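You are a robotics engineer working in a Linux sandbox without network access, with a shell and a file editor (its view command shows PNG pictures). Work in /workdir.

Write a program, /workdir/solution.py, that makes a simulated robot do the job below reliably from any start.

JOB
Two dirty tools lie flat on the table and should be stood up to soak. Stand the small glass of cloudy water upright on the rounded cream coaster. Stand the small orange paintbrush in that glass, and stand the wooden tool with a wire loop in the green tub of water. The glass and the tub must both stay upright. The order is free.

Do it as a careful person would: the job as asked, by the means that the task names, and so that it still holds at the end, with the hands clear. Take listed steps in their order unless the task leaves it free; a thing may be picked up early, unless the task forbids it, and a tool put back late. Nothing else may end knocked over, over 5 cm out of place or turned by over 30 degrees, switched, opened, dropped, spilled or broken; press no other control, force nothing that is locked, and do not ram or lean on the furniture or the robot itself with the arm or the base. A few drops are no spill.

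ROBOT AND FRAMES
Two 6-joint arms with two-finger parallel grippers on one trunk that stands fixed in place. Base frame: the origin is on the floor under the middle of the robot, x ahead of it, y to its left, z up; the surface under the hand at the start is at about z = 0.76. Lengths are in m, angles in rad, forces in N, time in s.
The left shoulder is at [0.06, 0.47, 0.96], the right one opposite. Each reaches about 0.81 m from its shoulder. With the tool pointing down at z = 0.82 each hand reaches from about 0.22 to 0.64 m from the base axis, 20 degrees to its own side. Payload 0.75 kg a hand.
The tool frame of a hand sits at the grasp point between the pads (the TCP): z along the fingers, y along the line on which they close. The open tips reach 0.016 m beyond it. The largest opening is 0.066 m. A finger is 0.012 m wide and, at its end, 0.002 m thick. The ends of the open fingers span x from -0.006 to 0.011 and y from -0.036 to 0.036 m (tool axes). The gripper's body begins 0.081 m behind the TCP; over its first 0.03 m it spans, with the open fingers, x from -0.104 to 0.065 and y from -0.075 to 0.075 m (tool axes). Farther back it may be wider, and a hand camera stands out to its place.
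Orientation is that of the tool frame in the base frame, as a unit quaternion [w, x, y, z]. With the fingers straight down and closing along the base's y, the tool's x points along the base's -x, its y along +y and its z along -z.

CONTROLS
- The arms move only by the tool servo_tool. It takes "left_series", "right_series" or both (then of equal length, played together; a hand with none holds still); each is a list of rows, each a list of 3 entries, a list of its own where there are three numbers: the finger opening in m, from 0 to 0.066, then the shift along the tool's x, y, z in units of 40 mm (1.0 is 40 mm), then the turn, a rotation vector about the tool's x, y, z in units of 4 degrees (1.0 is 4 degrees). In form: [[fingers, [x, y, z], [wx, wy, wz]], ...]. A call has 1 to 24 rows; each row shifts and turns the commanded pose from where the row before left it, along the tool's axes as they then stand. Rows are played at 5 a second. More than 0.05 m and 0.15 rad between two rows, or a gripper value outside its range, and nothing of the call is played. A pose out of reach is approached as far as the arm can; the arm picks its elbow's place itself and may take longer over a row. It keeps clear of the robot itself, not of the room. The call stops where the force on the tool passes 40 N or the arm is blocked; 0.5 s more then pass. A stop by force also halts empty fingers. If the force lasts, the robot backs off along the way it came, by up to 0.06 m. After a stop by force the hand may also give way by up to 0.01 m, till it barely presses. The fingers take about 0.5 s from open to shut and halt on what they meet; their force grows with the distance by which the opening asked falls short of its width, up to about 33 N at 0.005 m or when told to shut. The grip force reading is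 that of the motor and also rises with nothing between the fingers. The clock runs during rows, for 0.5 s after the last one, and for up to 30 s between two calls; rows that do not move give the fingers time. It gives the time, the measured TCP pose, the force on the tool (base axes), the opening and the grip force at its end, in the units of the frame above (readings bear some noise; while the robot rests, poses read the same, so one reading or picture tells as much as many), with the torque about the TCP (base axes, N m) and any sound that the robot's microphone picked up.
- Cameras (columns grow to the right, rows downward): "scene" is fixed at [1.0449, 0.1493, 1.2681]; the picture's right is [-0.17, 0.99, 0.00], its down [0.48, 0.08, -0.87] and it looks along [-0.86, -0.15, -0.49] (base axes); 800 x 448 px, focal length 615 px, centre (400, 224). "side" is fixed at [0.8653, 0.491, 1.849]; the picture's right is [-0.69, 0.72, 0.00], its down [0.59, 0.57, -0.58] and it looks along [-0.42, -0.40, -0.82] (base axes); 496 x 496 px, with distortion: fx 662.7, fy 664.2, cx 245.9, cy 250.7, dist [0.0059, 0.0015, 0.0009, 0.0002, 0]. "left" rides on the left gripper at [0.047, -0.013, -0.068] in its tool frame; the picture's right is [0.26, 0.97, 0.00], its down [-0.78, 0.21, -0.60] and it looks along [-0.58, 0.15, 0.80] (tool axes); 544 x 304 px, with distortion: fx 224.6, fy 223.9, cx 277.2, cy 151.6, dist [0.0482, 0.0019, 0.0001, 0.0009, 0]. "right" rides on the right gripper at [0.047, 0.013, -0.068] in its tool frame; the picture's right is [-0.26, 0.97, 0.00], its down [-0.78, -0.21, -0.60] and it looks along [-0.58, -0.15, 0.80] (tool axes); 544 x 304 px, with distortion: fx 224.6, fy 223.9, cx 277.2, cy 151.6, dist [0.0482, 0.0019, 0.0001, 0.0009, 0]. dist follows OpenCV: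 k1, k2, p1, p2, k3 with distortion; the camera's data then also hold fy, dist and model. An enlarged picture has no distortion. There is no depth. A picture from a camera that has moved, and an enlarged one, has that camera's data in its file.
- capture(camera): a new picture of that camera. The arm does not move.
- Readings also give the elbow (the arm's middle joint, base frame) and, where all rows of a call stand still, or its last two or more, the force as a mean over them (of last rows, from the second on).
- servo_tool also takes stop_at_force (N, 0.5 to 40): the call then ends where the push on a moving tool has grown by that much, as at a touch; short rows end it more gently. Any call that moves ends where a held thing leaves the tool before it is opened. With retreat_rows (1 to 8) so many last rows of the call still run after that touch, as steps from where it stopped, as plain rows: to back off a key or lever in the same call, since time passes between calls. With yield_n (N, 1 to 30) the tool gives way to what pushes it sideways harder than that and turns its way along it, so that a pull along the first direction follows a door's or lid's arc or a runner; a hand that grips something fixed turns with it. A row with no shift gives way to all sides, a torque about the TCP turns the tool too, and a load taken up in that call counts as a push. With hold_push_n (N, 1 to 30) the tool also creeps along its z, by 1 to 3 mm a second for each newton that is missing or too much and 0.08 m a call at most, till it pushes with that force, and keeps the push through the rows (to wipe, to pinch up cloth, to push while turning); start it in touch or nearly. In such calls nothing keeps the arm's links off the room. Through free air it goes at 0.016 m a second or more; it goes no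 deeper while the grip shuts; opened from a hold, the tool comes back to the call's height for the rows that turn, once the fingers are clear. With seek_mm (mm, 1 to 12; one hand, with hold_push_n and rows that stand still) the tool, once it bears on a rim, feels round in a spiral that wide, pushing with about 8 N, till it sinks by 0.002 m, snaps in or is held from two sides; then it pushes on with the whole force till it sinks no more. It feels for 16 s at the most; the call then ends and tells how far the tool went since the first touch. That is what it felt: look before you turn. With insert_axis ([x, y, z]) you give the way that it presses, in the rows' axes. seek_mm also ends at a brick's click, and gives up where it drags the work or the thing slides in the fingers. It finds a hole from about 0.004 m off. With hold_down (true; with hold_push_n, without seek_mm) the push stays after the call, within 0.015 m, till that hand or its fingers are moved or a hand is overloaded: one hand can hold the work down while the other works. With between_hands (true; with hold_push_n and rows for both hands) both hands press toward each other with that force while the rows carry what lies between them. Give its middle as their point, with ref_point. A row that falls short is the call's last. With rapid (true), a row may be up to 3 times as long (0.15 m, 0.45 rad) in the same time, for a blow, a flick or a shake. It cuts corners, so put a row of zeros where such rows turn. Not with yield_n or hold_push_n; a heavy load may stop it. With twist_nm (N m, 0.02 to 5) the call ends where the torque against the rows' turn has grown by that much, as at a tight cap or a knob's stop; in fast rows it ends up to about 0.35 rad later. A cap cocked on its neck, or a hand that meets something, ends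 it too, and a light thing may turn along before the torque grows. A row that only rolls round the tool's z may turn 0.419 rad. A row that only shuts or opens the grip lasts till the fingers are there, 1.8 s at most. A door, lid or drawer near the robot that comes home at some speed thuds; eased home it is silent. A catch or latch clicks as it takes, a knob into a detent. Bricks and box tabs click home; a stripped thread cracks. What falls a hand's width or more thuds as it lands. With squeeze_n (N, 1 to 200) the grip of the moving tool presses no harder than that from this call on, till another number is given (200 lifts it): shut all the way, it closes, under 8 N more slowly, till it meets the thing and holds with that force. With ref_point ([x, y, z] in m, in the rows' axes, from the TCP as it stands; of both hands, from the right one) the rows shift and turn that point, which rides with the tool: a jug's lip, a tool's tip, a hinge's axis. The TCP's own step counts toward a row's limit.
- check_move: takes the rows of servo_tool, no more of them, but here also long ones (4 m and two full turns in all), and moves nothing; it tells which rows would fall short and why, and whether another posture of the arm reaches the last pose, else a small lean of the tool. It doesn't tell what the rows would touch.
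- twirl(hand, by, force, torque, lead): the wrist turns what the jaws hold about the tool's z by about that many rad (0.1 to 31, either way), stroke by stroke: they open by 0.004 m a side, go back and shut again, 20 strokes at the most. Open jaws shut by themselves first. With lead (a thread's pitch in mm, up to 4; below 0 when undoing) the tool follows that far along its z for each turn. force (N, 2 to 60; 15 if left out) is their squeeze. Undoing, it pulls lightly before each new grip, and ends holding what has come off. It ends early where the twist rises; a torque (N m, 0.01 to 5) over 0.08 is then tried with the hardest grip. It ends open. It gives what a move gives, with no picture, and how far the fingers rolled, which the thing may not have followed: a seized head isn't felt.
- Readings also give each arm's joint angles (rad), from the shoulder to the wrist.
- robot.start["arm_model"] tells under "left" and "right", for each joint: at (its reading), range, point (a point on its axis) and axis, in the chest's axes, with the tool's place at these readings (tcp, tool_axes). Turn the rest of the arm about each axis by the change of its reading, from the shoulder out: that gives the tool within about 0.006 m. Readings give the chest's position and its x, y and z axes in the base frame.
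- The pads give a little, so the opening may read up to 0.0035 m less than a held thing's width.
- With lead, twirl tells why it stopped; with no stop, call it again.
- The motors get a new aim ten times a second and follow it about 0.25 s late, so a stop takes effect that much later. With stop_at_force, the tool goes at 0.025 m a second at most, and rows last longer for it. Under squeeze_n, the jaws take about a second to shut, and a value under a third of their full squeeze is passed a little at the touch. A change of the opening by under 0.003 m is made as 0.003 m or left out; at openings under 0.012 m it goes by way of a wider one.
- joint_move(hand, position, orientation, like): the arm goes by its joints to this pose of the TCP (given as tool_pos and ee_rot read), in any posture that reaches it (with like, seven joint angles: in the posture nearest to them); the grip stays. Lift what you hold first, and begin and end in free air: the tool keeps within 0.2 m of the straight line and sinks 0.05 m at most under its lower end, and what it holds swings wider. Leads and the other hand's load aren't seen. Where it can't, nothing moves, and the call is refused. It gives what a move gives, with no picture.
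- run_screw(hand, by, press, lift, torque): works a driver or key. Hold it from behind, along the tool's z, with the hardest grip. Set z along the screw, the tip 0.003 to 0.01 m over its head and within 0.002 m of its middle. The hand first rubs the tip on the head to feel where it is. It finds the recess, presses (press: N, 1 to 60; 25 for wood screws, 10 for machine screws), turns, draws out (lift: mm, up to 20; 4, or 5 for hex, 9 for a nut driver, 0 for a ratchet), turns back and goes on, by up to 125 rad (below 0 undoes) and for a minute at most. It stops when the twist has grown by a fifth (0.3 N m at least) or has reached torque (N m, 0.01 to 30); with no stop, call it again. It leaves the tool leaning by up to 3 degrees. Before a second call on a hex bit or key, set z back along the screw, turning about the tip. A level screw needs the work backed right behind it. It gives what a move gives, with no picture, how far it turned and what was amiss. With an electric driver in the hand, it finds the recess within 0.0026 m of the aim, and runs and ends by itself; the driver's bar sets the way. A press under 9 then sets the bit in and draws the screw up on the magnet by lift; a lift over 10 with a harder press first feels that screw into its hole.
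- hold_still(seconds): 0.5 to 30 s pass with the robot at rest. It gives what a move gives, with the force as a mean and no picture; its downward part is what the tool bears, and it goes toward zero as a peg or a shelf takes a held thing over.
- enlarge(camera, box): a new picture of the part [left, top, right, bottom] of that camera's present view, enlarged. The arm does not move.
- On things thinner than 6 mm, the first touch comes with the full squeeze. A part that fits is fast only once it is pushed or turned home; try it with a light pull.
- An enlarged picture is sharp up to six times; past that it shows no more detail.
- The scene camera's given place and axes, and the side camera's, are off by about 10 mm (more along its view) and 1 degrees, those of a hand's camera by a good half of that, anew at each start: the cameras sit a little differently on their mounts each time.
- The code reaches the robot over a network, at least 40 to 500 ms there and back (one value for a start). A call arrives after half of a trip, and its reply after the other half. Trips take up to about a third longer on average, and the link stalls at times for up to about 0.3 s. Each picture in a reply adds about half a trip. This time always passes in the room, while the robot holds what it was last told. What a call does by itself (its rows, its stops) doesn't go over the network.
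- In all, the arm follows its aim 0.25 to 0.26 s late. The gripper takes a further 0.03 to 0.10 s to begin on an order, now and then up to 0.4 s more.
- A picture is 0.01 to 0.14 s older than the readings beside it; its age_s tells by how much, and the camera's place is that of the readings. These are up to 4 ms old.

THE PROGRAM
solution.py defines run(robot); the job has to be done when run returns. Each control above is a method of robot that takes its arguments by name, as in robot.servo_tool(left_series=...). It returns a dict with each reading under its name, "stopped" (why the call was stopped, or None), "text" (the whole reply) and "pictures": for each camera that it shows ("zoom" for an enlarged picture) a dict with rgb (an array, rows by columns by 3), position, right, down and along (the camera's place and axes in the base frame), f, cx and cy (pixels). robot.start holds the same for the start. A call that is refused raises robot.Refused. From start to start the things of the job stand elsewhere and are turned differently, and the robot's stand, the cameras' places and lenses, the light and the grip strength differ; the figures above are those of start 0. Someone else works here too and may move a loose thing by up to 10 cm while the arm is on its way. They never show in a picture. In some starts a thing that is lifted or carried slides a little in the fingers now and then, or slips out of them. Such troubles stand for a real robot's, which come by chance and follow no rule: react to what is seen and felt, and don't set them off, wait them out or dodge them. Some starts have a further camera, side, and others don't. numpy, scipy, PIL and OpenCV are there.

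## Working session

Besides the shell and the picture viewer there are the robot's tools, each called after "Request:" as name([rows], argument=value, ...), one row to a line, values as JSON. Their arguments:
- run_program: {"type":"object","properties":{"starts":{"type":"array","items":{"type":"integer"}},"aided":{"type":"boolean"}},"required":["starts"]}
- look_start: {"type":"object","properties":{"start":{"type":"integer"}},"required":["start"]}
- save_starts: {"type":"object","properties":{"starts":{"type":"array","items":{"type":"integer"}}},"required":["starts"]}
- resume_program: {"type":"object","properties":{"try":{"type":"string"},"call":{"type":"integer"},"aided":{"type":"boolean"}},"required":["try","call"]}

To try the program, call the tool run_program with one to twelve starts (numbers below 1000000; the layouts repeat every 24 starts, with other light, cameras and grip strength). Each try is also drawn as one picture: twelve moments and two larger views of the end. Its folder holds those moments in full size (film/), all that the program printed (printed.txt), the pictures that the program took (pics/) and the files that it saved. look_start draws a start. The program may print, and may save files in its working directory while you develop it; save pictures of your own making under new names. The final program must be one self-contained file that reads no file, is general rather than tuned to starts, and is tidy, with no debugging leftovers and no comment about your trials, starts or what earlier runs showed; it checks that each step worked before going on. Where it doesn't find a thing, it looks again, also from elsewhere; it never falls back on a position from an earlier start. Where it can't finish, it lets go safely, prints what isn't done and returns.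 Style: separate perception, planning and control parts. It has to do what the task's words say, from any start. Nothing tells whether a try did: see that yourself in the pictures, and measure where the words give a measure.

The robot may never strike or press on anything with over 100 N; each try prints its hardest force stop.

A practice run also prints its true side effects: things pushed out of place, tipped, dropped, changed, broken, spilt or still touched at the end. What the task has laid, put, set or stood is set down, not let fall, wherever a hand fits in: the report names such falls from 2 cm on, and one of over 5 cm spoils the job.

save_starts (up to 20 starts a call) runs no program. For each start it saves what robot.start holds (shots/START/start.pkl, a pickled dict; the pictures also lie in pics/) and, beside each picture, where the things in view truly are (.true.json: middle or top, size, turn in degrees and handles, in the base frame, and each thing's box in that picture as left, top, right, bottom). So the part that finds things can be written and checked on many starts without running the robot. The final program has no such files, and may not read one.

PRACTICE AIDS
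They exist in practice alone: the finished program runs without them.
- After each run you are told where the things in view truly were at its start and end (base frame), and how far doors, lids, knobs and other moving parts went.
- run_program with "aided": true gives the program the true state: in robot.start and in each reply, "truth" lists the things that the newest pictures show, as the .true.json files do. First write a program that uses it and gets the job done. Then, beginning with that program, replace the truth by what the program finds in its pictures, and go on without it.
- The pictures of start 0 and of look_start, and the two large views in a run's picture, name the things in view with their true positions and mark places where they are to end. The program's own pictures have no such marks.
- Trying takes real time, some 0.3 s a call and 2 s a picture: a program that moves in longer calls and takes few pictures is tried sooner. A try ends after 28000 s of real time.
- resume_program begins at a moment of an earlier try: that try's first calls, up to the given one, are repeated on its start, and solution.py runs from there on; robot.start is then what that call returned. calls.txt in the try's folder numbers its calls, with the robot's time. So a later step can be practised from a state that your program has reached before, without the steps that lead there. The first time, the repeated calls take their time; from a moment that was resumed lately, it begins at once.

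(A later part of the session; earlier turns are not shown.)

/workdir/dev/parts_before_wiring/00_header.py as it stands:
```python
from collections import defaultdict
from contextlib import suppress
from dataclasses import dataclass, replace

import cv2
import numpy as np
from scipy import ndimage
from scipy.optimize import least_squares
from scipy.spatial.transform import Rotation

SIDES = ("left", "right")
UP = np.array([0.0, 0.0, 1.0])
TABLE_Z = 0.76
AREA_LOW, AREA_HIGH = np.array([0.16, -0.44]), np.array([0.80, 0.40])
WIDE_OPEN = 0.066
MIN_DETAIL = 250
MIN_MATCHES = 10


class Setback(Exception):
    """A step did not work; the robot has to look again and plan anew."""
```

```bash
cd /workdir/dev; cat parts/00_header.py parts/15_bodies.py parts/35_clutter.py parts/50_planning.py
```

```text
"""Stands the glass on the coaster, the paintbrush in the glass and the loop tool in the tub.

The robot first looks at the table from many sides. The table's speckle gives it the
errors of its joints and cameras and shows where clutter stands, and models of the five
things are fitted to the pictures. Then it moves one thing at a time: it plans a hold
that suits both the pick and the delivery, looks again before it grips, while it carries
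and before it lets go, and checks the whole scene after every move.
"""

from contextlib import suppress
from dataclasses import dataclass, replace

import cv2
import numpy as np
from scipy import ndimage
from scipy.optimize import least_squares
from scipy.spatial.transform import Rotation

SIDES = ("left", "right")
UP = np.array([0.0, 0.0, 1.0])
TABLE_Z = 0.76
AREA_LOW, AREA_HIGH = np.array([0.16, -0.44]), np.array([0.80, 0.40])
WIDE_OPEN = 0.066


class Setback(Exception):
    """A step did not work; the robot has to look again and plan anew."""
# =============================================================================
# The things and the robot's own shape
# =============================================================================

@dataclass(frozen=True)
class Kind:
    """A thing of the job, seen as a cylinder. A vessel's axis runs up from its foot,
    a tool's from its dirty end to the end of its handle."""
    name: str
    length: float
    radius: float
    grips: tuple = ()       # where along the axis it may be held
    floor: float = 0.0      # a vessel's inner floor over its foot
    foot_radius: float = 0.0


GLASS = Kind("glass", 0.050, 0.0225, grips=(0.031,), floor=0.005, foot_radius=0.0205)
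TUB = Kind("tub", 0.065, 0.045, floor=0.004, foot_radius=0.039)
COASTER = Kind("coaster", 0.008, 0.036, foot_radius=0.036)
BRUSH = Kind("paintbrush", 0.087, 0.0027, grips=(0.072, 0.050))
LOOP_TOOL = Kind("wire loop tool", 0.144, 0.006, grips=(0.115, 0.078))
KINDS = (TUB, COASTER, GLASS, LOOP_TOOL, BRUSH)
TOOLS = (BRUSH, LOOP_TOOL)
WALL = 0.002
GOALS = {GLASS: COASTER, LOOP_TOOL: TUB, BRUSH: GLASS}


@dataclass
class Thing:
    """A thing at its place, in the base frame or, if it is held, in the tool frame."""
    kind: Kind
    base: np.ndarray
    axis: np.ndarray

    @classmethod
    def between(cls, start, end, radius):
        """A plain cylinder."""
        return cls(Kind("cylinder", np.linalg.norm(end - start), radius), start, unit(end - start))

    def at(self, distance):
        return self.base + np.multiply.outer(distance, self.axis)

    @property
    def middle(self):
        return self.at(self.kind.length / 2)

    @property
    def is_standing(self):
        return self.axis[2] > 0.4

    def carried(self, pose):
        return Thing(self.kind, carry(pose, self.base), pose[:3, :3] @ self.axis)

    def distance(self, points):
        offset = points - self.middle
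        along = offset @ self.axis
        across = np.sqrt(np.maximum(np.einsum("...i,...i", offset, offset) - along ** 2, 0))
        return box_distance(across - self.kind.radius, abs(along) - self.kind.length / 2)

    def surface(self):
        """Points on the cylinder."""
        first = unit(np.cross(self.axis, np.eye(3)[np.argmin(abs(self.axis))]))
        slim = self.kind in TOOLS
        hoop = ring(self.kind.radius, 0, 3 if slim else 12) @ [first, np.cross(self.axis, first), self.axis]
        return (self.at(np.linspace(0, self.kind.length, 7 if slim else 2))[:, None] + hoop).reshape(-1, 3)


def box_distance(*beyond):
    """The signed distance from a box, given how far a point lies beyond each pair of faces."""
    beyond = np.array(beyond)
    return np.linalg.norm(np.maximum(beyond, 0), axis=0) + np.minimum(beyond.max(0), 0)


# Parts of a hand, each between two cross-sections (z, x from, x to, y from, y to).
LINK_RADIUS = 0.035
FINGERTIP, FINGERTIP_HALF_WIDTH = 0.016, 0.005
FINGER_PARTS = [((FINGERTIP, -0.005, 0.005, 0, 0.002), (-0.040, -0.027, 0.027, 0, 0.024)),
                ((-0.040, -0.027, 0.027, 0, 0.024), (-0.081, -0.020, 0.020, 0, 0.028))]
BODY_PARTS = [((-0.078, -0.025, 0.025, -0.076, 0.076), (-0.112, -0.035, 0.035, -0.076, 0.076)),
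              ((-0.112, -0.032, 0.032, -0.03, 0.03), (-0.235, -0.035, 0.035, -0.035, 0.035)),
              ((-0.096, -0.102, -0.055, -0.025, 0.025), (-0.150, -0.108, -0.03, -0.025, 0.025)),
              ((-0.066, 0.035, 0.06, -0.028, 0.028), (-0.096, 0.03, 0.068, -0.028, 0.028))]


def part_points(part, spacing):
    """Points along the outlines of a part's cross-sections, at most `spacing` apart."""
    ends = np.array(part)
    points = []
    for z, x0, x1, y0, y1 in np.linspace(*ends, 1 + int(np.ceil(np.ptp(ends[:, 0]) / spacing))):
        xs, ys = (np.linspace(a, b, 1 + int(np.ceil((b - a) / spacing))) for a, b in ((x0, x1), (y0, y1)))
        points += [(x, y, z) for x in xs for y in ys if x in (x0, x1) or y in (y0, y1)]
    return np.array(points)


def finger_points(opening, spacing):
    """The points of each part of both fingers."""
    return [(part_points(part, spacing) + [0, opening / 2, 0]) * [1, sign, 1]
            for part in FINGER_PARTS for sign in (1, -1)]


def body_points(spacing):
    """The points of each other part of a hand."""
    return [part_points(part, spacing) for part in BODY_PARTS]
# =============================================================================
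# Perception: the scene as a whole
# =============================================================================

class Clutter:
    """What else stands on the table. All space counts as taken that no view has
    looked through onto the table's speckle."""

    CELL, TALLEST = 0.008, 0.15
    SLAB_FRONT, SLAB_TOP = 0.17, 0.83

    def __init__(self, views, things):
        fine = Sheet.level(AREA_LOW, AREA_HIGH, TABLE_Z, 0.001)
        self.sheet = Sheet.level(AREA_LOW, AREA_HIGH, TABLE_Z, self.CELL)
        cells = self.sheet.grid()
        levels = np.arange(0, 0.3, self.CELL)
        patterns = [view.speckle(fine)[0] for view in views]
        total = sum(patterns)
        free = np.zeros((len(levels),) + cells.shape[:2], bool)
        for view, pattern in zip(views, patterns):
            bare = self._bare(pattern, total - pattern)
            eye = view.pose[:3, 3]
            for layer, level in zip(free, levels[levels < self.TALLEST]):
                beyond = eye + (cells - eye) * (eye[2] - TABLE_Z) / (eye[2] - TABLE_Z - level)
                layer |= cv2.remap(bare, fine.pixels(beyond).astype(np.float32), None, cv2.INTER_NEAREST) > 0
        top = np.zeros(cells.shape[:2], np.uint8)
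        outline = cv2.boxPoints(cv2.minAreaRect(np.argwhere(ndimage.binary_opening(free[0], iterations=2))[:, ::-1]))
        cv2.fillConvexPoly(top, np.round(outline).astype(np.int32), 1)
        covered = (top > 0) & ~free[0]
        for thing in things:
            covered &= thing.distance(cells) > 0.02
        covered = ndimage.binary_opening(covered, np.ones((3, 3)))
        taken = np.logical_and.accumulate(~free, 0) & covered & (levels < self.TALLEST)[:, None, None]
        self.field = (ndimage.distance_transform_edt(~taken) - 0.5) * self.CELL
        self.room = ndimage.distance_transform_edt(np.pad((top > 0) & ~covered, 1))[1:-1, 1:-1] * self.CELL

    @staticmethod
    def _bare(pattern, others):
        power = blur(pattern * pattern, 4)
        agreement = blur(pattern * others, 4) / np.sqrt(power * blur(others * others, 4) + 1e-9)
        alike = agreement > 0.6
        typical = np.percentile(power[alike], 60) if alike.any() else 0
        return ndimage.binary_erosion(alike & (power > 0.15 * typical), np.ones((11, 11))).astype(np.uint8)

    def distance(self, points):
        """From points to the clutter or to the slab that the arms stand on."""
        cols, rows = np.moveaxis(self.sheet.pixels(points), -1, 0)
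        height = (points[..., 2] - TABLE_Z) / self.CELL
        clutter = ndimage.map_coordinates(self.field, [height, rows, cols], order=1, mode="nearest")
        return np.minimum(clutter, box_distance(points[..., 0] - self.SLAB_FRONT, points[..., 2] - self.SLAB_TOP))

    def room_at(self, points):
        """How far points lie inside the bare part of the table top."""
        return ndimage.map_coordinates(self.room, np.moveaxis(self.sheet.pixels(points), -1, 0)[::-1], order=1)
# =============================================================================
# Planning
# =============================================================================
# A placing is (x, y, z, azimuth, lean): where a thing's base is, and how far its
# axis leans from upright toward the azimuth. A hold is a Thing in the tool frame.


def stance_of(side, x, y, z, azimuth, tilt):
    """A stance given for the left arm, in degrees, or its mirror image for the right."""
    mirror = 1 if side == "left" else -1
    return np.array([x, mirror * y, z, mirror * np.radians(azimuth), np.radians(tilt)])


AZIMUTHS = np.radians(np.arange(0, 360, 15))
# Out of the way, with the camera on the table.
HOMES = {side: stance_of(side, 0.33, 0.38, 1.06, -72, 33) for side in SIDES}


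@dataclass
class Visit:
    """The stances of a hand before, at and after taking or leaving a thing."""
    side: str
    hold: Thing
    stances: np.ndarray
    cost: float


def opening_for(kind):
    """How far the jaws open round a thing."""
    return min(2 * kind.radius + 0.024, WIDE_OPEN)


def holds_of(kind):
    """The ways to take a thing off the table, each with its drawback."""
    if kind is GLASS:
        choices = [(0.0, tilt, 0.006, (tilt / 1.2) ** 2) for tilt in np.radians(np.arange(-10, 61, 7))]
    else:
        # A lying tool is pinched with the fingertips on the table, the better the more upright they stand.
        choices = [(lean, tilt, FINGERTIP + (FINGERTIP_HALF_WIDTH * abs(np.sin(tilt)) - kind.radius) / np.cos(tilt),
                    0.007 / kind.radius * (tilt / 0.8) ** 2)
                   for lean in (np.pi / 2, -np.pi / 2) for tilt in np.radians(np.arange(-32, 49, 8))]
    for grip in kind.grips:
        for lean, tilt, depth, drawback in choices:
            axis = -np.array([np.sin(lean + tilt), 0, np.cos(lean + tilt)])
            yield Thing(kind, depth * UP - grip * axis, axis), drawback


def placings_of(thing):
    """The placings that describe a thing as it stands or lies."""
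    if thing.kind is GLASS:
        turns = lattice(AZIMUTHS, [0.0])
    else:
        azimuth = np.arctan2(thing.axis[1], thing.axis[0])
        turns = np.array([(azimuth, np.pi / 2), (azimuth + np.pi, -np.pi / 2)])
    return np.c_[np.tile(thing.base, (len(turns), 1)), turns]


def placings_for_pick(thing, hold):
    """The placings in which a thing may be taken, and their drawbacks. To gain reach,
    a lying tool may be pinched askew; it swings into line as the jaws shut."""
    if thing.kind is GLASS:
        return placings_of(thing), 0.0
    grip, skews = -hold.base[0] / hold.axis[0], np.linspace(-0.9, 0.9, 7)
    axes = about(2, skews) @ thing.axis
    placings = [placings_of(Thing(thing.kind, thing.at(grip) - grip * axis, axis)) for axis in axes]
    return np.concatenate(placings), np.repeat(2.5 * abs(skews), 2)


def placings_at_goal(kind, goal):
    """The placings in which a thing may be let go at its goal, and their drawbacks.
    A tool is left with its dirty end just over the vessel's floor and its handle
    just off the rim; it rests best with that end a little beyond the middle."""
    if kind is GLASS:
        return placings_of(Thing(kind, goal.at(goal.kind.length), UP)), 0.0
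    gap, vessel = 0.003, goal.kind
    azimuth, lean = lattice(AZIMUTHS, np.radians(np.r_[-44:-10:3, 11:45:3])).T
    beyond = ((vessel.length - vessel.floor - gap) * np.tan(abs(lean))
              + (kind.radius + gap) / np.cos(lean) - (vessel.radius - WALL))
    bases = goal.at(vessel.floor + gap) - (np.sign(lean) * beyond)[:, None] * heading(azimuth)
    share = beyond / vessel.foot_radius
    usable = (share > -0.35) & (share < 0.45)
    return np.c_[bases, azimuth, lean][usable], 6 * (share[usable] - 0.15) ** 2


def stances_for(hold, placings):
    """The stances that put a held thing into these placings, also if it sits askew in the jaws."""
    stances, (x, skew, z) = np.array(placings, float), hold.axis
    lean = np.copysign(np.arccos(np.clip(np.cos(stances[..., 4]) / np.hypot(x, z), -1, 1)), stances[..., 4])
    if hold.kind is not GLASS:
        stances[..., 3] -= np.arctan(skew / (np.hypot(x, z) * np.sin(lean) + 1e-9))
    stances[..., 4] = wrap(np.arctan2(-x, -z) - lean)
    stances[..., :3] -= stance_axes(stances) @ hold.base
    return stances


def shifted(stances, shift):
    return stances + np.concatenate([shift, np.zeros(np.shape(shift)[:-1] + (2,))], -1)


def effort(starts, ends):
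    """How far stances lie apart, a radian of turn counting as 0.15 m."""
    return np.linalg.norm((ends - starts) * [1, 1, 1, 0.15, 0.15], axis=-1)


class Planner:
    """Chooses holds, stances and routes for the things and arms as they are now."""

    BACK_OFF = 0.06
    LEAST_MARGIN = 0.02     # to the joints' limits

    def __init__(self, kinematics, clutter, things, stances):
        self.kinematics, self.clutter, self.things, self.stances = kinematics, clutter, things, stances
        self.body = np.concatenate(body_points(0.018))
        self.limbs = {}
        for side, stance in stances.items():
            elbow, wrist, _ = kinematics[side].chain(kinematics[side].joints(stance)[0])
            self.limbs[side] = [Thing.between(elbow, wrist, LINK_RADIUS), Thing.between(wrist, stance[:3], 0.08)]

    def strain(self, side, stances, opening, load=None, touched=(), least_margin=LEAST_MARGIN):
        """A cost for each stance that grows near the joints' limits and near obstacles,
        and is infinite where the stance is impossible."""
        margin = self.kinematics[side].joints(stances)[1]
        able = margin > least_margin
        fingers = np.concatenate(finger_points(opening, 0.014))
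        parts = np.concatenate([fingers, self.body] + ([load.surface()] if load else []))
        points = stances[able][:, None, :3] + parts @ np.swapaxes(stance_axes(stances[able]), 1, 2)
        room = self.clutter.distance(points)
        first = len(fingers) if touched else 0
        room[:, first:] = np.minimum(room, points[..., 2] - TABLE_Z)[:, first:]
        for thing in list(self.things.values()) + self.limbs[other(side)]:
            if not (load and (thing.kind is load.kind or thing.is_standing and GOALS.get(thing.kind) is load.kind)):
                first = len(fingers) if thing.kind in touched else 0
                room[:, first:] = np.minimum(room[:, first:], thing.distance(points[:, first:]))
        room = room.min(1, initial=1.0)
        cost = np.full(margin.shape, np.inf)
        cost[able] = np.where(room > 0.003, 2 * np.maximum(1 - margin[able] / 0.33, 0) ** 2
                              + 3 * np.maximum(1 - room / 0.025, 0) ** 2, np.inf)
        return cost

    def _visits(self, side, hold, placings, rise):
        """For each placing: the stance with the empty hand backed off, at the thing,
        and with the thing raised; and the cost of the three."""
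        kind = hold.kind
        at = self.kinematics[side].unwound(stances_for(hold, placings))
        stances = np.stack([shifted(at, -self.BACK_OFF * stance_axes(at)[..., 2]), at, shifted(at, rise * UP)], 1)
        cost = np.where(self.kinematics[side].joints(stances)[1].min(1) > 0.04, 0.3 * at[:, 4] ** 2, np.inf)
        for index, weight, load in ((1, 1.0, None), (0, 0.3, None), (2, 0.3, hold)):
            able = np.isfinite(cost)
            cost[able] += weight * self.strain(side, stances[able, index], opening_for(kind), load, [kind])
        return stances, cost

    def _best(self, side, hold, stances, costs, like):
        """The cheapest visit. One like a visit already begun is preferred."""
        costs = costs + 0.5 * effort(self.stances[side], stances[:, 0])
        if like:
            costs += 30 * np.minimum(effort(like.stances[1], stances[:, 1]), 0.05)
        return Visit(side, hold, stances[np.argmin(costs)], costs.min())

    def pick(self, side, hold, like=None):
        placings, drawbacks = placings_for_pick(self.things[hold.kind], hold)
        stances, costs = self._visits(side, hold, placings, lift_for(hold.kind))
        return self._best(side, hold, stances, costs + drawbacks, like)

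    def delivery(self, side, hold, like=None):
        goal = self.things[GOALS[hold.kind]]
        placings, drawbacks = placings_at_goal(hold.kind, goal)
        rise = lift_for(GLASS) if hold.kind is GLASS else goal.kind.length + 0.025
        stances, costs = self._visits(side, hold, placings, rise)
        return self._best(side, hold, stances[:, ::-1], costs + drawbacks, like)

    def _room_at(self, points, ignored):
        """How far points on the table are from its edge, from clutter and from the things not ignored."""
        rooms = [thing.distance(points) for thing in self.things.values() if thing.kind not in ignored]
        return np.min([self.clutter.room_at(points), *rooms], 0)

    def _free_placings(self, kind):
        """Placings on the bare table, as spots by ways of describing each, with drawbacks."""
        spots = np.c_[lattice(np.arange(0.26, 0.58, 0.03), np.arange(-0.21, 0.22, 0.03), [TABLE_Z])]
        if kind is GLASS:
            things = [Thing(kind, spot, UP) for spot in spots]
        else:
            things = [Thing(kind, spot + kind.radius * UP - axis * kind.length / 2, axis)
                      for spot in spots for axis in heading(AZIMUTHS)]
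        points = np.array([thing.at(np.linspace(0, kind.length, 9)) for thing in things])
        room = self._room_at(points, [kind]).min(1) - kind.radius
        usable = np.flatnonzero(room > 0.015)
        return (np.array([placings_of(things[index]) for index in usable]),
                np.maximum(1 - room[usable] / 0.05, 0) ** 2)

    def set_down(self, side, hold, like=None):
        """A visit that leaves the held thing on the table, if possible where one of
        the arms can take it on to its goal."""
        kind = hold.kind
        placings, drawbacks = self._free_placings(kind)
        if not len(placings):
            return Visit(side, hold, None, np.inf)
        flat = placings.reshape(-1, 5)
        onward = np.full(len(placings), 100.0)
        later = Planner(self.kinematics, self.clutter, self.things, HOMES)
        for visit in later._deliveries(kind):
            costs = later._visits(visit.side, visit.hold, flat, lift_for(kind))[1]
            onward = np.minimum(onward, visit.cost + costs.reshape(len(placings), -1).min(1))
        stances, costs = self._visits(side, hold, flat, lift_for(kind))
        return self._best(side, hold, stances[:, ::-1], costs + np.repeat(drawbacks + onward, placings.shape[1]), like)

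    def _deliveries(self, kind, most=5):
        """The easiest deliveries of a thing, whatever its present place."""
        visits = []
        for hold, drawback in holds_of(kind) if GOALS[kind] in self.things else ():
            for side in SIDES:
                visits.append(self.delivery(side, hold))
                visits[-1].cost += drawback
        return sorted((visit for visit in visits if np.isfinite(visit.cost)), key=lambda visit: visit.cost)[:most]

    def transfer(self, kind):
        """The pick that starts a thing's best way to its goal, and whether that way
        leads through a stop on the table. Its cost is that of the whole way."""
        options, relay_cost = [], 2.0 if kind is GLASS else 1.4
        for hold, drawback in holds_of(kind):
            for side in SIDES:
                visit = self.pick(side, hold)
                visit.cost += drawback
                if np.isfinite(visit.cost):
                    options.append((visit.cost + self.delivery(side, hold).cost, False, visit))
        if min((cost for cost, _, _ in options), default=0) > relay_cost + 1.0:
            for side in SIDES:
                visits = [visit for _, _, visit in options if visit.side == side]
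                if visits:
                    visit = min(visits, key=lambda visit: visit.cost)
                    options.append((visit.cost + self.set_down(side, visit.hold).cost + relay_cost, True, visit))
        cost, relayed, visit = min(options, key=lambda option: option[0], default=(np.inf, False, None))
        return (replace(visit, cost=cost), relayed) if cost < 100 else (None, False)

    def route(self, side, goal, opening, load=None):
        """Stances that lead the hand clear of everything to `goal`, or None. The
        wrist goes in straight legs, which keeps it in reach. A load is kept low,
        and over the bare table."""
        kinematics = self.kinematics[side]
        ends = np.array([self.stances[side], kinematics.unwound(goal)])
        start, end = shifted(ends, -kinematics.hand * stance_axes(ends)[..., 2])
        outward = heading(kinematics.bearing((start + end) / 2))
        detours = [[*(pull * outward + swing * np.cross(UP, outward)), turn, 0]
                   for pull, swing, turn in lattice([0, -0.06, -0.13, 0.06, 0.12], [0, -0.1, 0.1], [0, -0.8, 0.8])]
        ways = []
        for rise in (0.0, 0.03, 0.07, 0.12, 0.17):
            height = max(start[2], end[2]) + rise
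            for share in (0.0, 0.4, 1.0):
                first, last = (shifted(wrist, share * (height - wrist[2]) * UP) for wrist in (start, end))
                middle = shifted((first + last) / 2, (1 - share) * rise * UP)
                ways += [[start, first, middle + detour, last, end] for detour in detours]
        ways = np.array(ways)
        lengths = effort(ways[:, :-1], ways[:, 1:])
        prices = 3 * lengths.sum(1) + (20 if load and load.kind is GLASS else 0) * (ways[:, 2, 2] - end[2])
        # Stances next to the two ends may be as tight as the ends themselves.
        least_margin = min(self.LEAST_MARGIN, kinematics.joints(ends[0])[1] - self.LEAST_MARGIN)
        allowed = np.minimum(self.strain(side, ends, opening, load, (), least_margin), 5.0)
        best, best_price = None, np.inf
        for index in np.argsort(prices):
            if prices[index] >= best_price:
                break
            reached = np.r_[0, np.cumsum(lengths[index] + 1e-9)]
            marks = np.arange(0.012, reached[-1], 0.012)
            wrists = np.stack([np.interp(marks, reached, column) for column in ways[index].T], 1)
            stances = shifted(wrists, kinematics.hand * stance_axes(wrists)[..., 2])
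            price = prices[index] + (self._exposure(stances, load) if load else 0)
            if price >= best_price or kinematics.joints(stances)[1].min(initial=1) <= least_margin:
                continue
            excuse = np.where(marks < 0.04, allowed[0], 0) + np.where(marks > reached[-1] - 0.04, allowed[1], 0)
            price += 2 * (self.strain(side, stances, opening, load, (), least_margin) - excuse).max(initial=0)
            if price < best_price:
                best, best_price = np.r_[stances, ends[1:]], price
        return best

    def _exposure(self, stances, load):
        """A cost for the stances in which a load is over anything but the bare table or its
        goal, and for those in which a tool would strike something if it swung down in the jaws."""
        spots = stances[:, :3] + stance_axes(stances) @ load.middle
        spots[:, 2] = TABLE_Z
        costs = 0.08 * ramp(self._room_at(spots, [load.kind, GOALS[load.kind]]), 0.04, 0.01)
        if load.kind in TOOLS:
            ends = np.c_[stances[:, :2], np.maximum(stances[:, 2] - np.linalg.norm(load.base), TABLE_Z)]
            rooms = [thing.distance(ends) for thing in self.things.values() if thing.kind in (GLASS, TUB)]
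            costs += 0.2 * ramp(np.min([self.clutter.distance(ends), *rooms], 0), 0.025, 0.005)
        return costs.sum()


def lift_for(kind):
    """How far a thing is raised off the table before it is carried."""
    return 0.03 if kind is GLASS else 0.04


def other(side):
    return SIDES[1 - SIDES.index(side)]
```

```bash
cd /workdir/dev; cat parts/60_control.py; cat replay.py r3.py r5.py; cat build.sh
```

```text
# =============================================================================
# Control
# =============================================================================

class Arm:
    """Moves one arm through true stances, allowing for its calibration and friction."""

    # How far a joint's aim must lead it to move it toward larger or smaller angles.
    LEAD_UP = np.array([0.002, 0.009, 0.007, 0.003, 0.002, 0.004])
    LEAD_DOWN = np.array([-0.001, -0.020, -0.007, -0.005, -0.007, -0.002])
    ROWS_PER_CALL = 24

    def __init__(self, rig, side):
        self.rig, self.side = rig, side
        self.kinematics = rig.kinematics[side]
        self.opening = WIDE_OPEN
        self.aim = self.readings

    @property
    def readings(self):
        return np.array(self.rig.reply[f"{self.side}_joint angles"])[Kinematics.REAL_JOINTS]

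    @property
    def pose(self):
        return self.rig.calibration.tool_pose(self.side, self.readings)

    @property
    def stance(self):
        pose = self.pose
        azimuth = np.arctan2(-pose[0, 1], pose[1, 1])
        tilt = np.arctan2(pose[:3, 2] @ heading(azimuth), -pose[2, 2])
        return self.kinematics.unwound([*pose[:3, 3], azimuth, tilt])

    @property
    def width(self):
        return self.rig.reply[f"{self.side}_gripper_width"]

    @property
    def support(self):
        """The upward force on the hand, with the joints' friction in it."""
        return self.rig.reply[f"{self.side}_ft_force"][2]

    def follow(self, route, pace=1.0, opening=None):
        """Goes through the stances of `route` in turn, easing in and out."""
        self.opening = self.opening if opening is None else opening
        corners = np.array([self.stance, *self.kinematics.unwound(route)])
        legs = np.diff(corners, axis=0)
        rows = np.maximum(np.linalg.norm(legs[:, :3], axis=1) / 0.022,
                          np.linalg.norm(legs[:, 3:], axis=1) / 0.085) / pace
        reached = np.r_[0, np.cumsum(rows + 1e-9)]
        calls = int(np.ceil(reached[-1] / (self.ROWS_PER_CALL - 4)))
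        length = reached[-1] / calls
        count = int(np.ceil(length)) + (3 if length > 2 else 1)
        speeds = np.minimum(np.minimum(np.arange(count) + 1, count - np.arange(count)), 2.5)
        for call in range(calls):
            marks = length * (call + np.cumsum(speeds) / speeds.sum())
            stances = np.stack([np.interp(marks, reached, column) for column in corners.T], 1)
            self._play(self._aims(stances))

    def settle(self, stance, tolerance=0.002):
        """Corrects what friction left of the way to `stance`."""
        for _ in range(3):
            if np.linalg.norm(self.pose[:3, 3] - stance[:3]) < tolerance:
                return
            self._play(self._aims([stance]) * 2)

    def touch_down(self, stance):
        """Goes to just over `stance`, and on down by small steps until the hand or its load bears lightly."""
        self.follow([shifted(stance, 0.008 * UP)], pace=0.4)
        heights, free = [], 4.0
        for _ in range(20):
            now = self.stance
            heights.append(now[2] - stance[2])
            stalled = len(heights) > 3 and heights[-4] - heights[-1] < 0.0004
            bearing = self.support > free + (4 if heights[-1] < 0.005 else 10)
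            if bearing or heights[-1] < (0.002 if stalled else -0.006):
                break
            if heights[-1] > 0.004:
                free = np.clip(self.support, free, 7.0)
            wanted = (now + stance) / 2
            wanted[2] = now[2] - 0.0015
            self._play(self._aims([wanted]))
        if heights[-1] > 0.006:
            raise Setback(f"the {self.side} hand bears on something before it is down")
        self.rest(share=0.5)

    def rest(self, share=1.0):
        """Takes the pull, or a share of it, off the joints, so that the arm doesn't creep or press on."""
        slack = self.readings + (self.LEAD_UP + self.LEAD_DOWN) / 2
        self._play([self.aim + share * (slack - self.aim)])

    def grip(self, opening, steps):
        """Moves the jaws gently to an opening, and gives them time to get there. If a
        fingertip catches on the table, the arm gives way and the jaws go on from there."""
        self.opening = opening
        for _ in range(3):
            openings = np.r_[np.linspace(self.width, opening, steps + 1)[1:], opening, opening]
            with suppress(Setback):
                return self._play([self.aim] * len(openings), openings)
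        raise Setback(f"the {self.side} jaws are stuck")

    def _aims(self, stances):
        """Joint aims that bring the tool to each stance despite the joints' friction."""
        at, aims = self.readings, []
        lead = self.aim - at
        for wanted in self.rig.calibration.readings_for(self.side, stances):
            up, down = wanted - at > 0.0008, wanted - at < -0.0008
            lead = np.where(up, np.maximum(lead, self.LEAD_UP), lead)
            lead = np.where(down, np.minimum(lead, self.LEAD_DOWN), lead)
            lead = np.clip(lead, 2 * self.LEAD_DOWN - 0.01, 2 * self.LEAD_UP + 0.01)
            at = np.where(up | down, wanted, at)
            aims.append(wanted + lead)
        return aims

    def _play(self, aims, openings=None):
        rows, before = [], self.kinematics.pose(self.aim)
        openings = np.full(len(aims), self.opening) if openings is None else openings.clip(0, WIDE_OPEN)
        for aim, opening in zip(aims, openings):
            after = self.kinematics.pose(aim)
            step = pose_change(np.eye(4), np.linalg.inv(before) @ after)
            rows.append([float(opening), (step[:3] / 0.04).tolist(), (np.degrees(step[3:]) / 4).tolist()])
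            before = after
        reply = self.rig.reply = self.rig.call("servo_tool", **{f"{self.side}_series": rows})
        self.aim = self.readings if reply["stopped"] else aims[-1]
        if reply["stopped"]:
            raise Setback(f"the {self.side} arm stopped: {reply['stopped']}")


class Rig:
    """The robot: its two arms, its cameras and their calibration."""

    def __init__(self, robot):
        self.robot, self.reply = robot, robot.start
        self.lenses = robot.start["pictures"]
        self.kinematics = {side: Kinematics(robot.start["arm_model"][side], robot.start["chest position"])
                           for side in SIDES}
        self.calibration = Calibration(self.kinematics, self.lenses)
        self.arms = {side: Arm(self, side) for side in SIDES}
        self.mounts = {side: np.linalg.inv(self.arms[side].pose) @ told_pose(self.lenses[side]) for side in SIDES}

    def call(self, control, **arguments):
        try:
            return getattr(self.robot, control)(**arguments)
        except self.robot.Refused as refusal:
            raise Setback(f"a call was refused: {refusal}") from None

    def look(self, cameras, points, detail):
        """A view from each camera that can see some of the points, enlarged to about
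        `detail` pixels per metre."""
        joints = {side: arm.readings for side, arm in self.arms.items()}
        openings = {side: arm.width for side, arm in self.arms.items()}
        views = []
        for camera in cameras:
            lens = self.lenses[camera]
            told = (self.kinematics[camera].pose(joints[camera]) @ self.mounts[camera]
                    if camera in SIDES else told_pose(lens))
            to_camera = np.linalg.inv(self.calibration.camera_pose(camera, told, joints))
            boxes, depth = zoom_boxes(lens, carry(to_camera, points), detail)
            tiles = [self.call("enlarge", camera=camera, box=box)["pictures"]["zoom"] for box in boxes]
            if tiles:
                views.append(View(camera, tiles, depth, joints, openings))
                self.calibration.place(views[-1])
        return views
from lib import *
import json,sys
def ik(K,pose):
    axes=pose[:3,:3]; x,y,z=pose[:3,3]-K.hand*axes[:,2]-K.shoulder
    bend=np.arccos(np.clip((x*x+y*y+z*z-K.upper**2-K.fore**2)/(2*K.upper*K.fore),-1,1)); lift=np.arctan2(np.hypot(x,y),z)-np.arctan2(K.fore*np.sin(bend),K.upper+K.fore*np.cos(bend)); t=np.arctan2(y,x)
    r=(about(2,t)@about(1,lift+bend)).T@axes
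    return np.array([K.sense*t,lift-K.crook,bend+K.crook,K.sense*np.arctan2(r[1,2],r[0,2]),np.arccos(np.clip(r[2,2],-1,1)),K.sense*np.arctan2(r[2,1],-r[2,0])])
class FakeRobot:
    def __init__(s,d): s.start=d
def replay(run):
    """batches: list of (first call, time, [looks]); a look is a list of views"""
    d,_=load(int(run.split('start')[1])); rig=Rig(FakeRobot(d)); root=f'/workdir/runs/{run}/'
    calls=[l.split() for l in open(root+'calls.txt')]; pics=iter(sorted(glob.glob(root+'pics/*_zoom.json'),key=lambda p:int(os.path.basename(p).split('_')[0])))
    batches=[]; prev=None
    for c in calls:
        if c[-1]=='enlarge':
            if prev!='enlarge': batches.append((int(c[0]),float(c[1]),[]))
            p=next(pics); t=json.load(open(p)); t['path']=p[:-4]+'png'; g=batches[-1][2]
            if g and np.linalg.norm(np.subtract(g[-1][-1]['position'],t['position']))<0.004: g[-1].append(t)
            else: g.append([t])
        prev=c[-1]
    home={s:rig.kinematics[s].joints(HOMES[s])[0] for s in SIDES}; out=[]; last={s:np.array(d['pictures'][s]['position']) for s in SIDES}
    for n,tm,groups in batches:
        joints=dict(home); cams=[]
        for g in groups:
            told=told_pose(g[-1]); cam=[c for c in rig.lenses if c not in SIDES and np.linalg.norm(told[:3,3]-rig.lenses[c]['position'])<0.003]
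            if not cam:
                o=[]
                for s in SIDES:
                    tool=told@np.linalg.inv(rig.mounts[s]); q=ik(rig.kinematics[s],tool); K=rig.kinematics[s]
                    o.append((abs(tool[2,1])+np.maximum(np.maximum(K.limits[:,0]-q,q-K.limits[:,1]),0).sum()+10*np.linalg.norm(K.pose(q)[:3,3]-tool[:3,3])+0.3*np.linalg.norm(told[:3,3]-last[s]),s,q))
                if len(out)<15: o=[o[0 if len(out)<8 else 1]]
                _,s,q=min(o,key=lambda a:a[0]); joints[s]=q; cam=[s]; last[s]=told[:3,3]
            cams.append(cam[0])
        looks=[]; order=list(rig.lenses)
        for cam,g in zip(cams,groups):
            if not looks or order.index(cam)<=order.index(looks[-1][-1][0]): looks.append([])
            looks[-1].append((cam,g,joints))
        out.append((n,tm,looks))
    return rig,out
def mkviews(rig,look,place=True,openings=None):
    vs=[]
    for cam,g,joints in look:
        tiles=[dict(t,rgb=cv2.imread(t['path'])[...,::-1]) for t in g]
        v=View(cam,tiles,1.0,joints,openings or dict(left=0.066,right=0.066)); rig.calibration.place(v)
        c=v.pose[:3,3]; ray=v.pose[:3,:3]@np.linalg.solve(v.lens,[v.image.shape[1]/2,v.image.shape[0]/2,1.]); v.detail=v.lens[0,0]/np.clip((0.78-c[2])/min(ray[2],-0.1),0.08,1.5); vs.append(v)
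    return vs
def start_scene(run):
    rig,B=replay(run); f=f'/workdir/runs/{run}/cal.npy'
    views=sum((mkviews(rig,l) for b in B[:15] for l in b[2]),[])
    for v in views: v.detail=v.lens[0,0]; set_detail(v,TABLE)
    if os.path.exists(f): rig.calibration.values=np.load(f); [rig.calibration.place(v) for v in views]
    else: print(rig.calibration.fit(views)); np.save(f,rig.calibration.values)
    return rig,B,views
if __name__=='__main__':
    rig,B,views=start_scene(sys.argv[1]); S=Scene(views)
    for k,t in S.things.items(): print(k.name,t.middle.round(3))
    for i,(n,tm,looks) in enumerate(B[15:],15): print(i,n,tm,[''.join(c[0][:2]+str(len(c[1])) for c in l) for l in looks])
from replay import *
rig,B,views=start_scene('023_start241'); S=Scene(views)
S.things[GLASS]=Thing(GLASS,S.things[COASTER].base+0.008*UP,UP)
S.things[BRUSH]=Thing(BRUSH,np.array([0.29,0.0,0.85]),UP)
def show(k): t=S.things[k]; return '%s %s %s %s'%(k.name,t.middle.round(3),t.axis.round(2),k in S.lost)
for b in (24,27,33,34,35,36):
    looks=B[b][2]
    if b==33: S.things[LOOP_TOOL]=Thing(LOOP_TOOL,S.things[TUB].base,UP)
    for k,l in zip(KINDS if len(looks)==5 else [BRUSH],looks):
        vs=mkviews(rig,l,openings=dict(left=0.066,right=0.066 if len(looks)==5 else 0.029)); S.update([k],vs); print(b,show(k))
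        if b>32 and k is BRUSH:
            # where were the crops aimed?
            A=np.zeros((3,3)); y=np.zeros(3)
            for v in vs:
                r=unit(v.pose[:3,:3]@np.linalg.solve(v.lens,[v.image.shape[1]/2,v.image.shape[0]/2,1.])); M=np.eye(3)-np.outer(r,r); A+=M; y+=M@v.pose[:3,3]
            print('   aimed at',np.linalg.solve(A,y).round(3))
            if len(looks)==1:
                q=vs[0].joints['right']; p=rig.calibration.tool_pose('right',q); print('   tool',p[:3,3].round(3),p[:3,2].round(2),p[:3,1].round(2),q.round(2))
from replay import *
rig,B,views=start_scene(sys.argv[1]); ims=[]
for a in sys.argv[2:]:
    b,_,k=a.partition('.'); vs=mkviews(rig,B[int(b)][2][int(k or 0)])
    ims+=[label(fit_to(u8(v.image),310,250),a+v.camera) for v in vs]+[np.zeros((9,9,3),np.uint8)]*(len(rig.lenses)-len(vs))
save('r1',grid(ims,len(rig.lenses)))
#!/bin/bash
# build.sh [extra files]: parts + extras -> solution.py
cd /workdir/dev; python3 - "$@" <<'P'
import sys,glob
open('/workdir/solution.py','w').write('\n\n\n'.join(open(f).read().strip('\n') for f in sorted(glob.glob('parts/*.py'))+sys.argv[1:])+'\n')
P
python3 -m py_compile /workdir/solution.py; rm -rf /workdir/__pycache__
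python3 check.py
```

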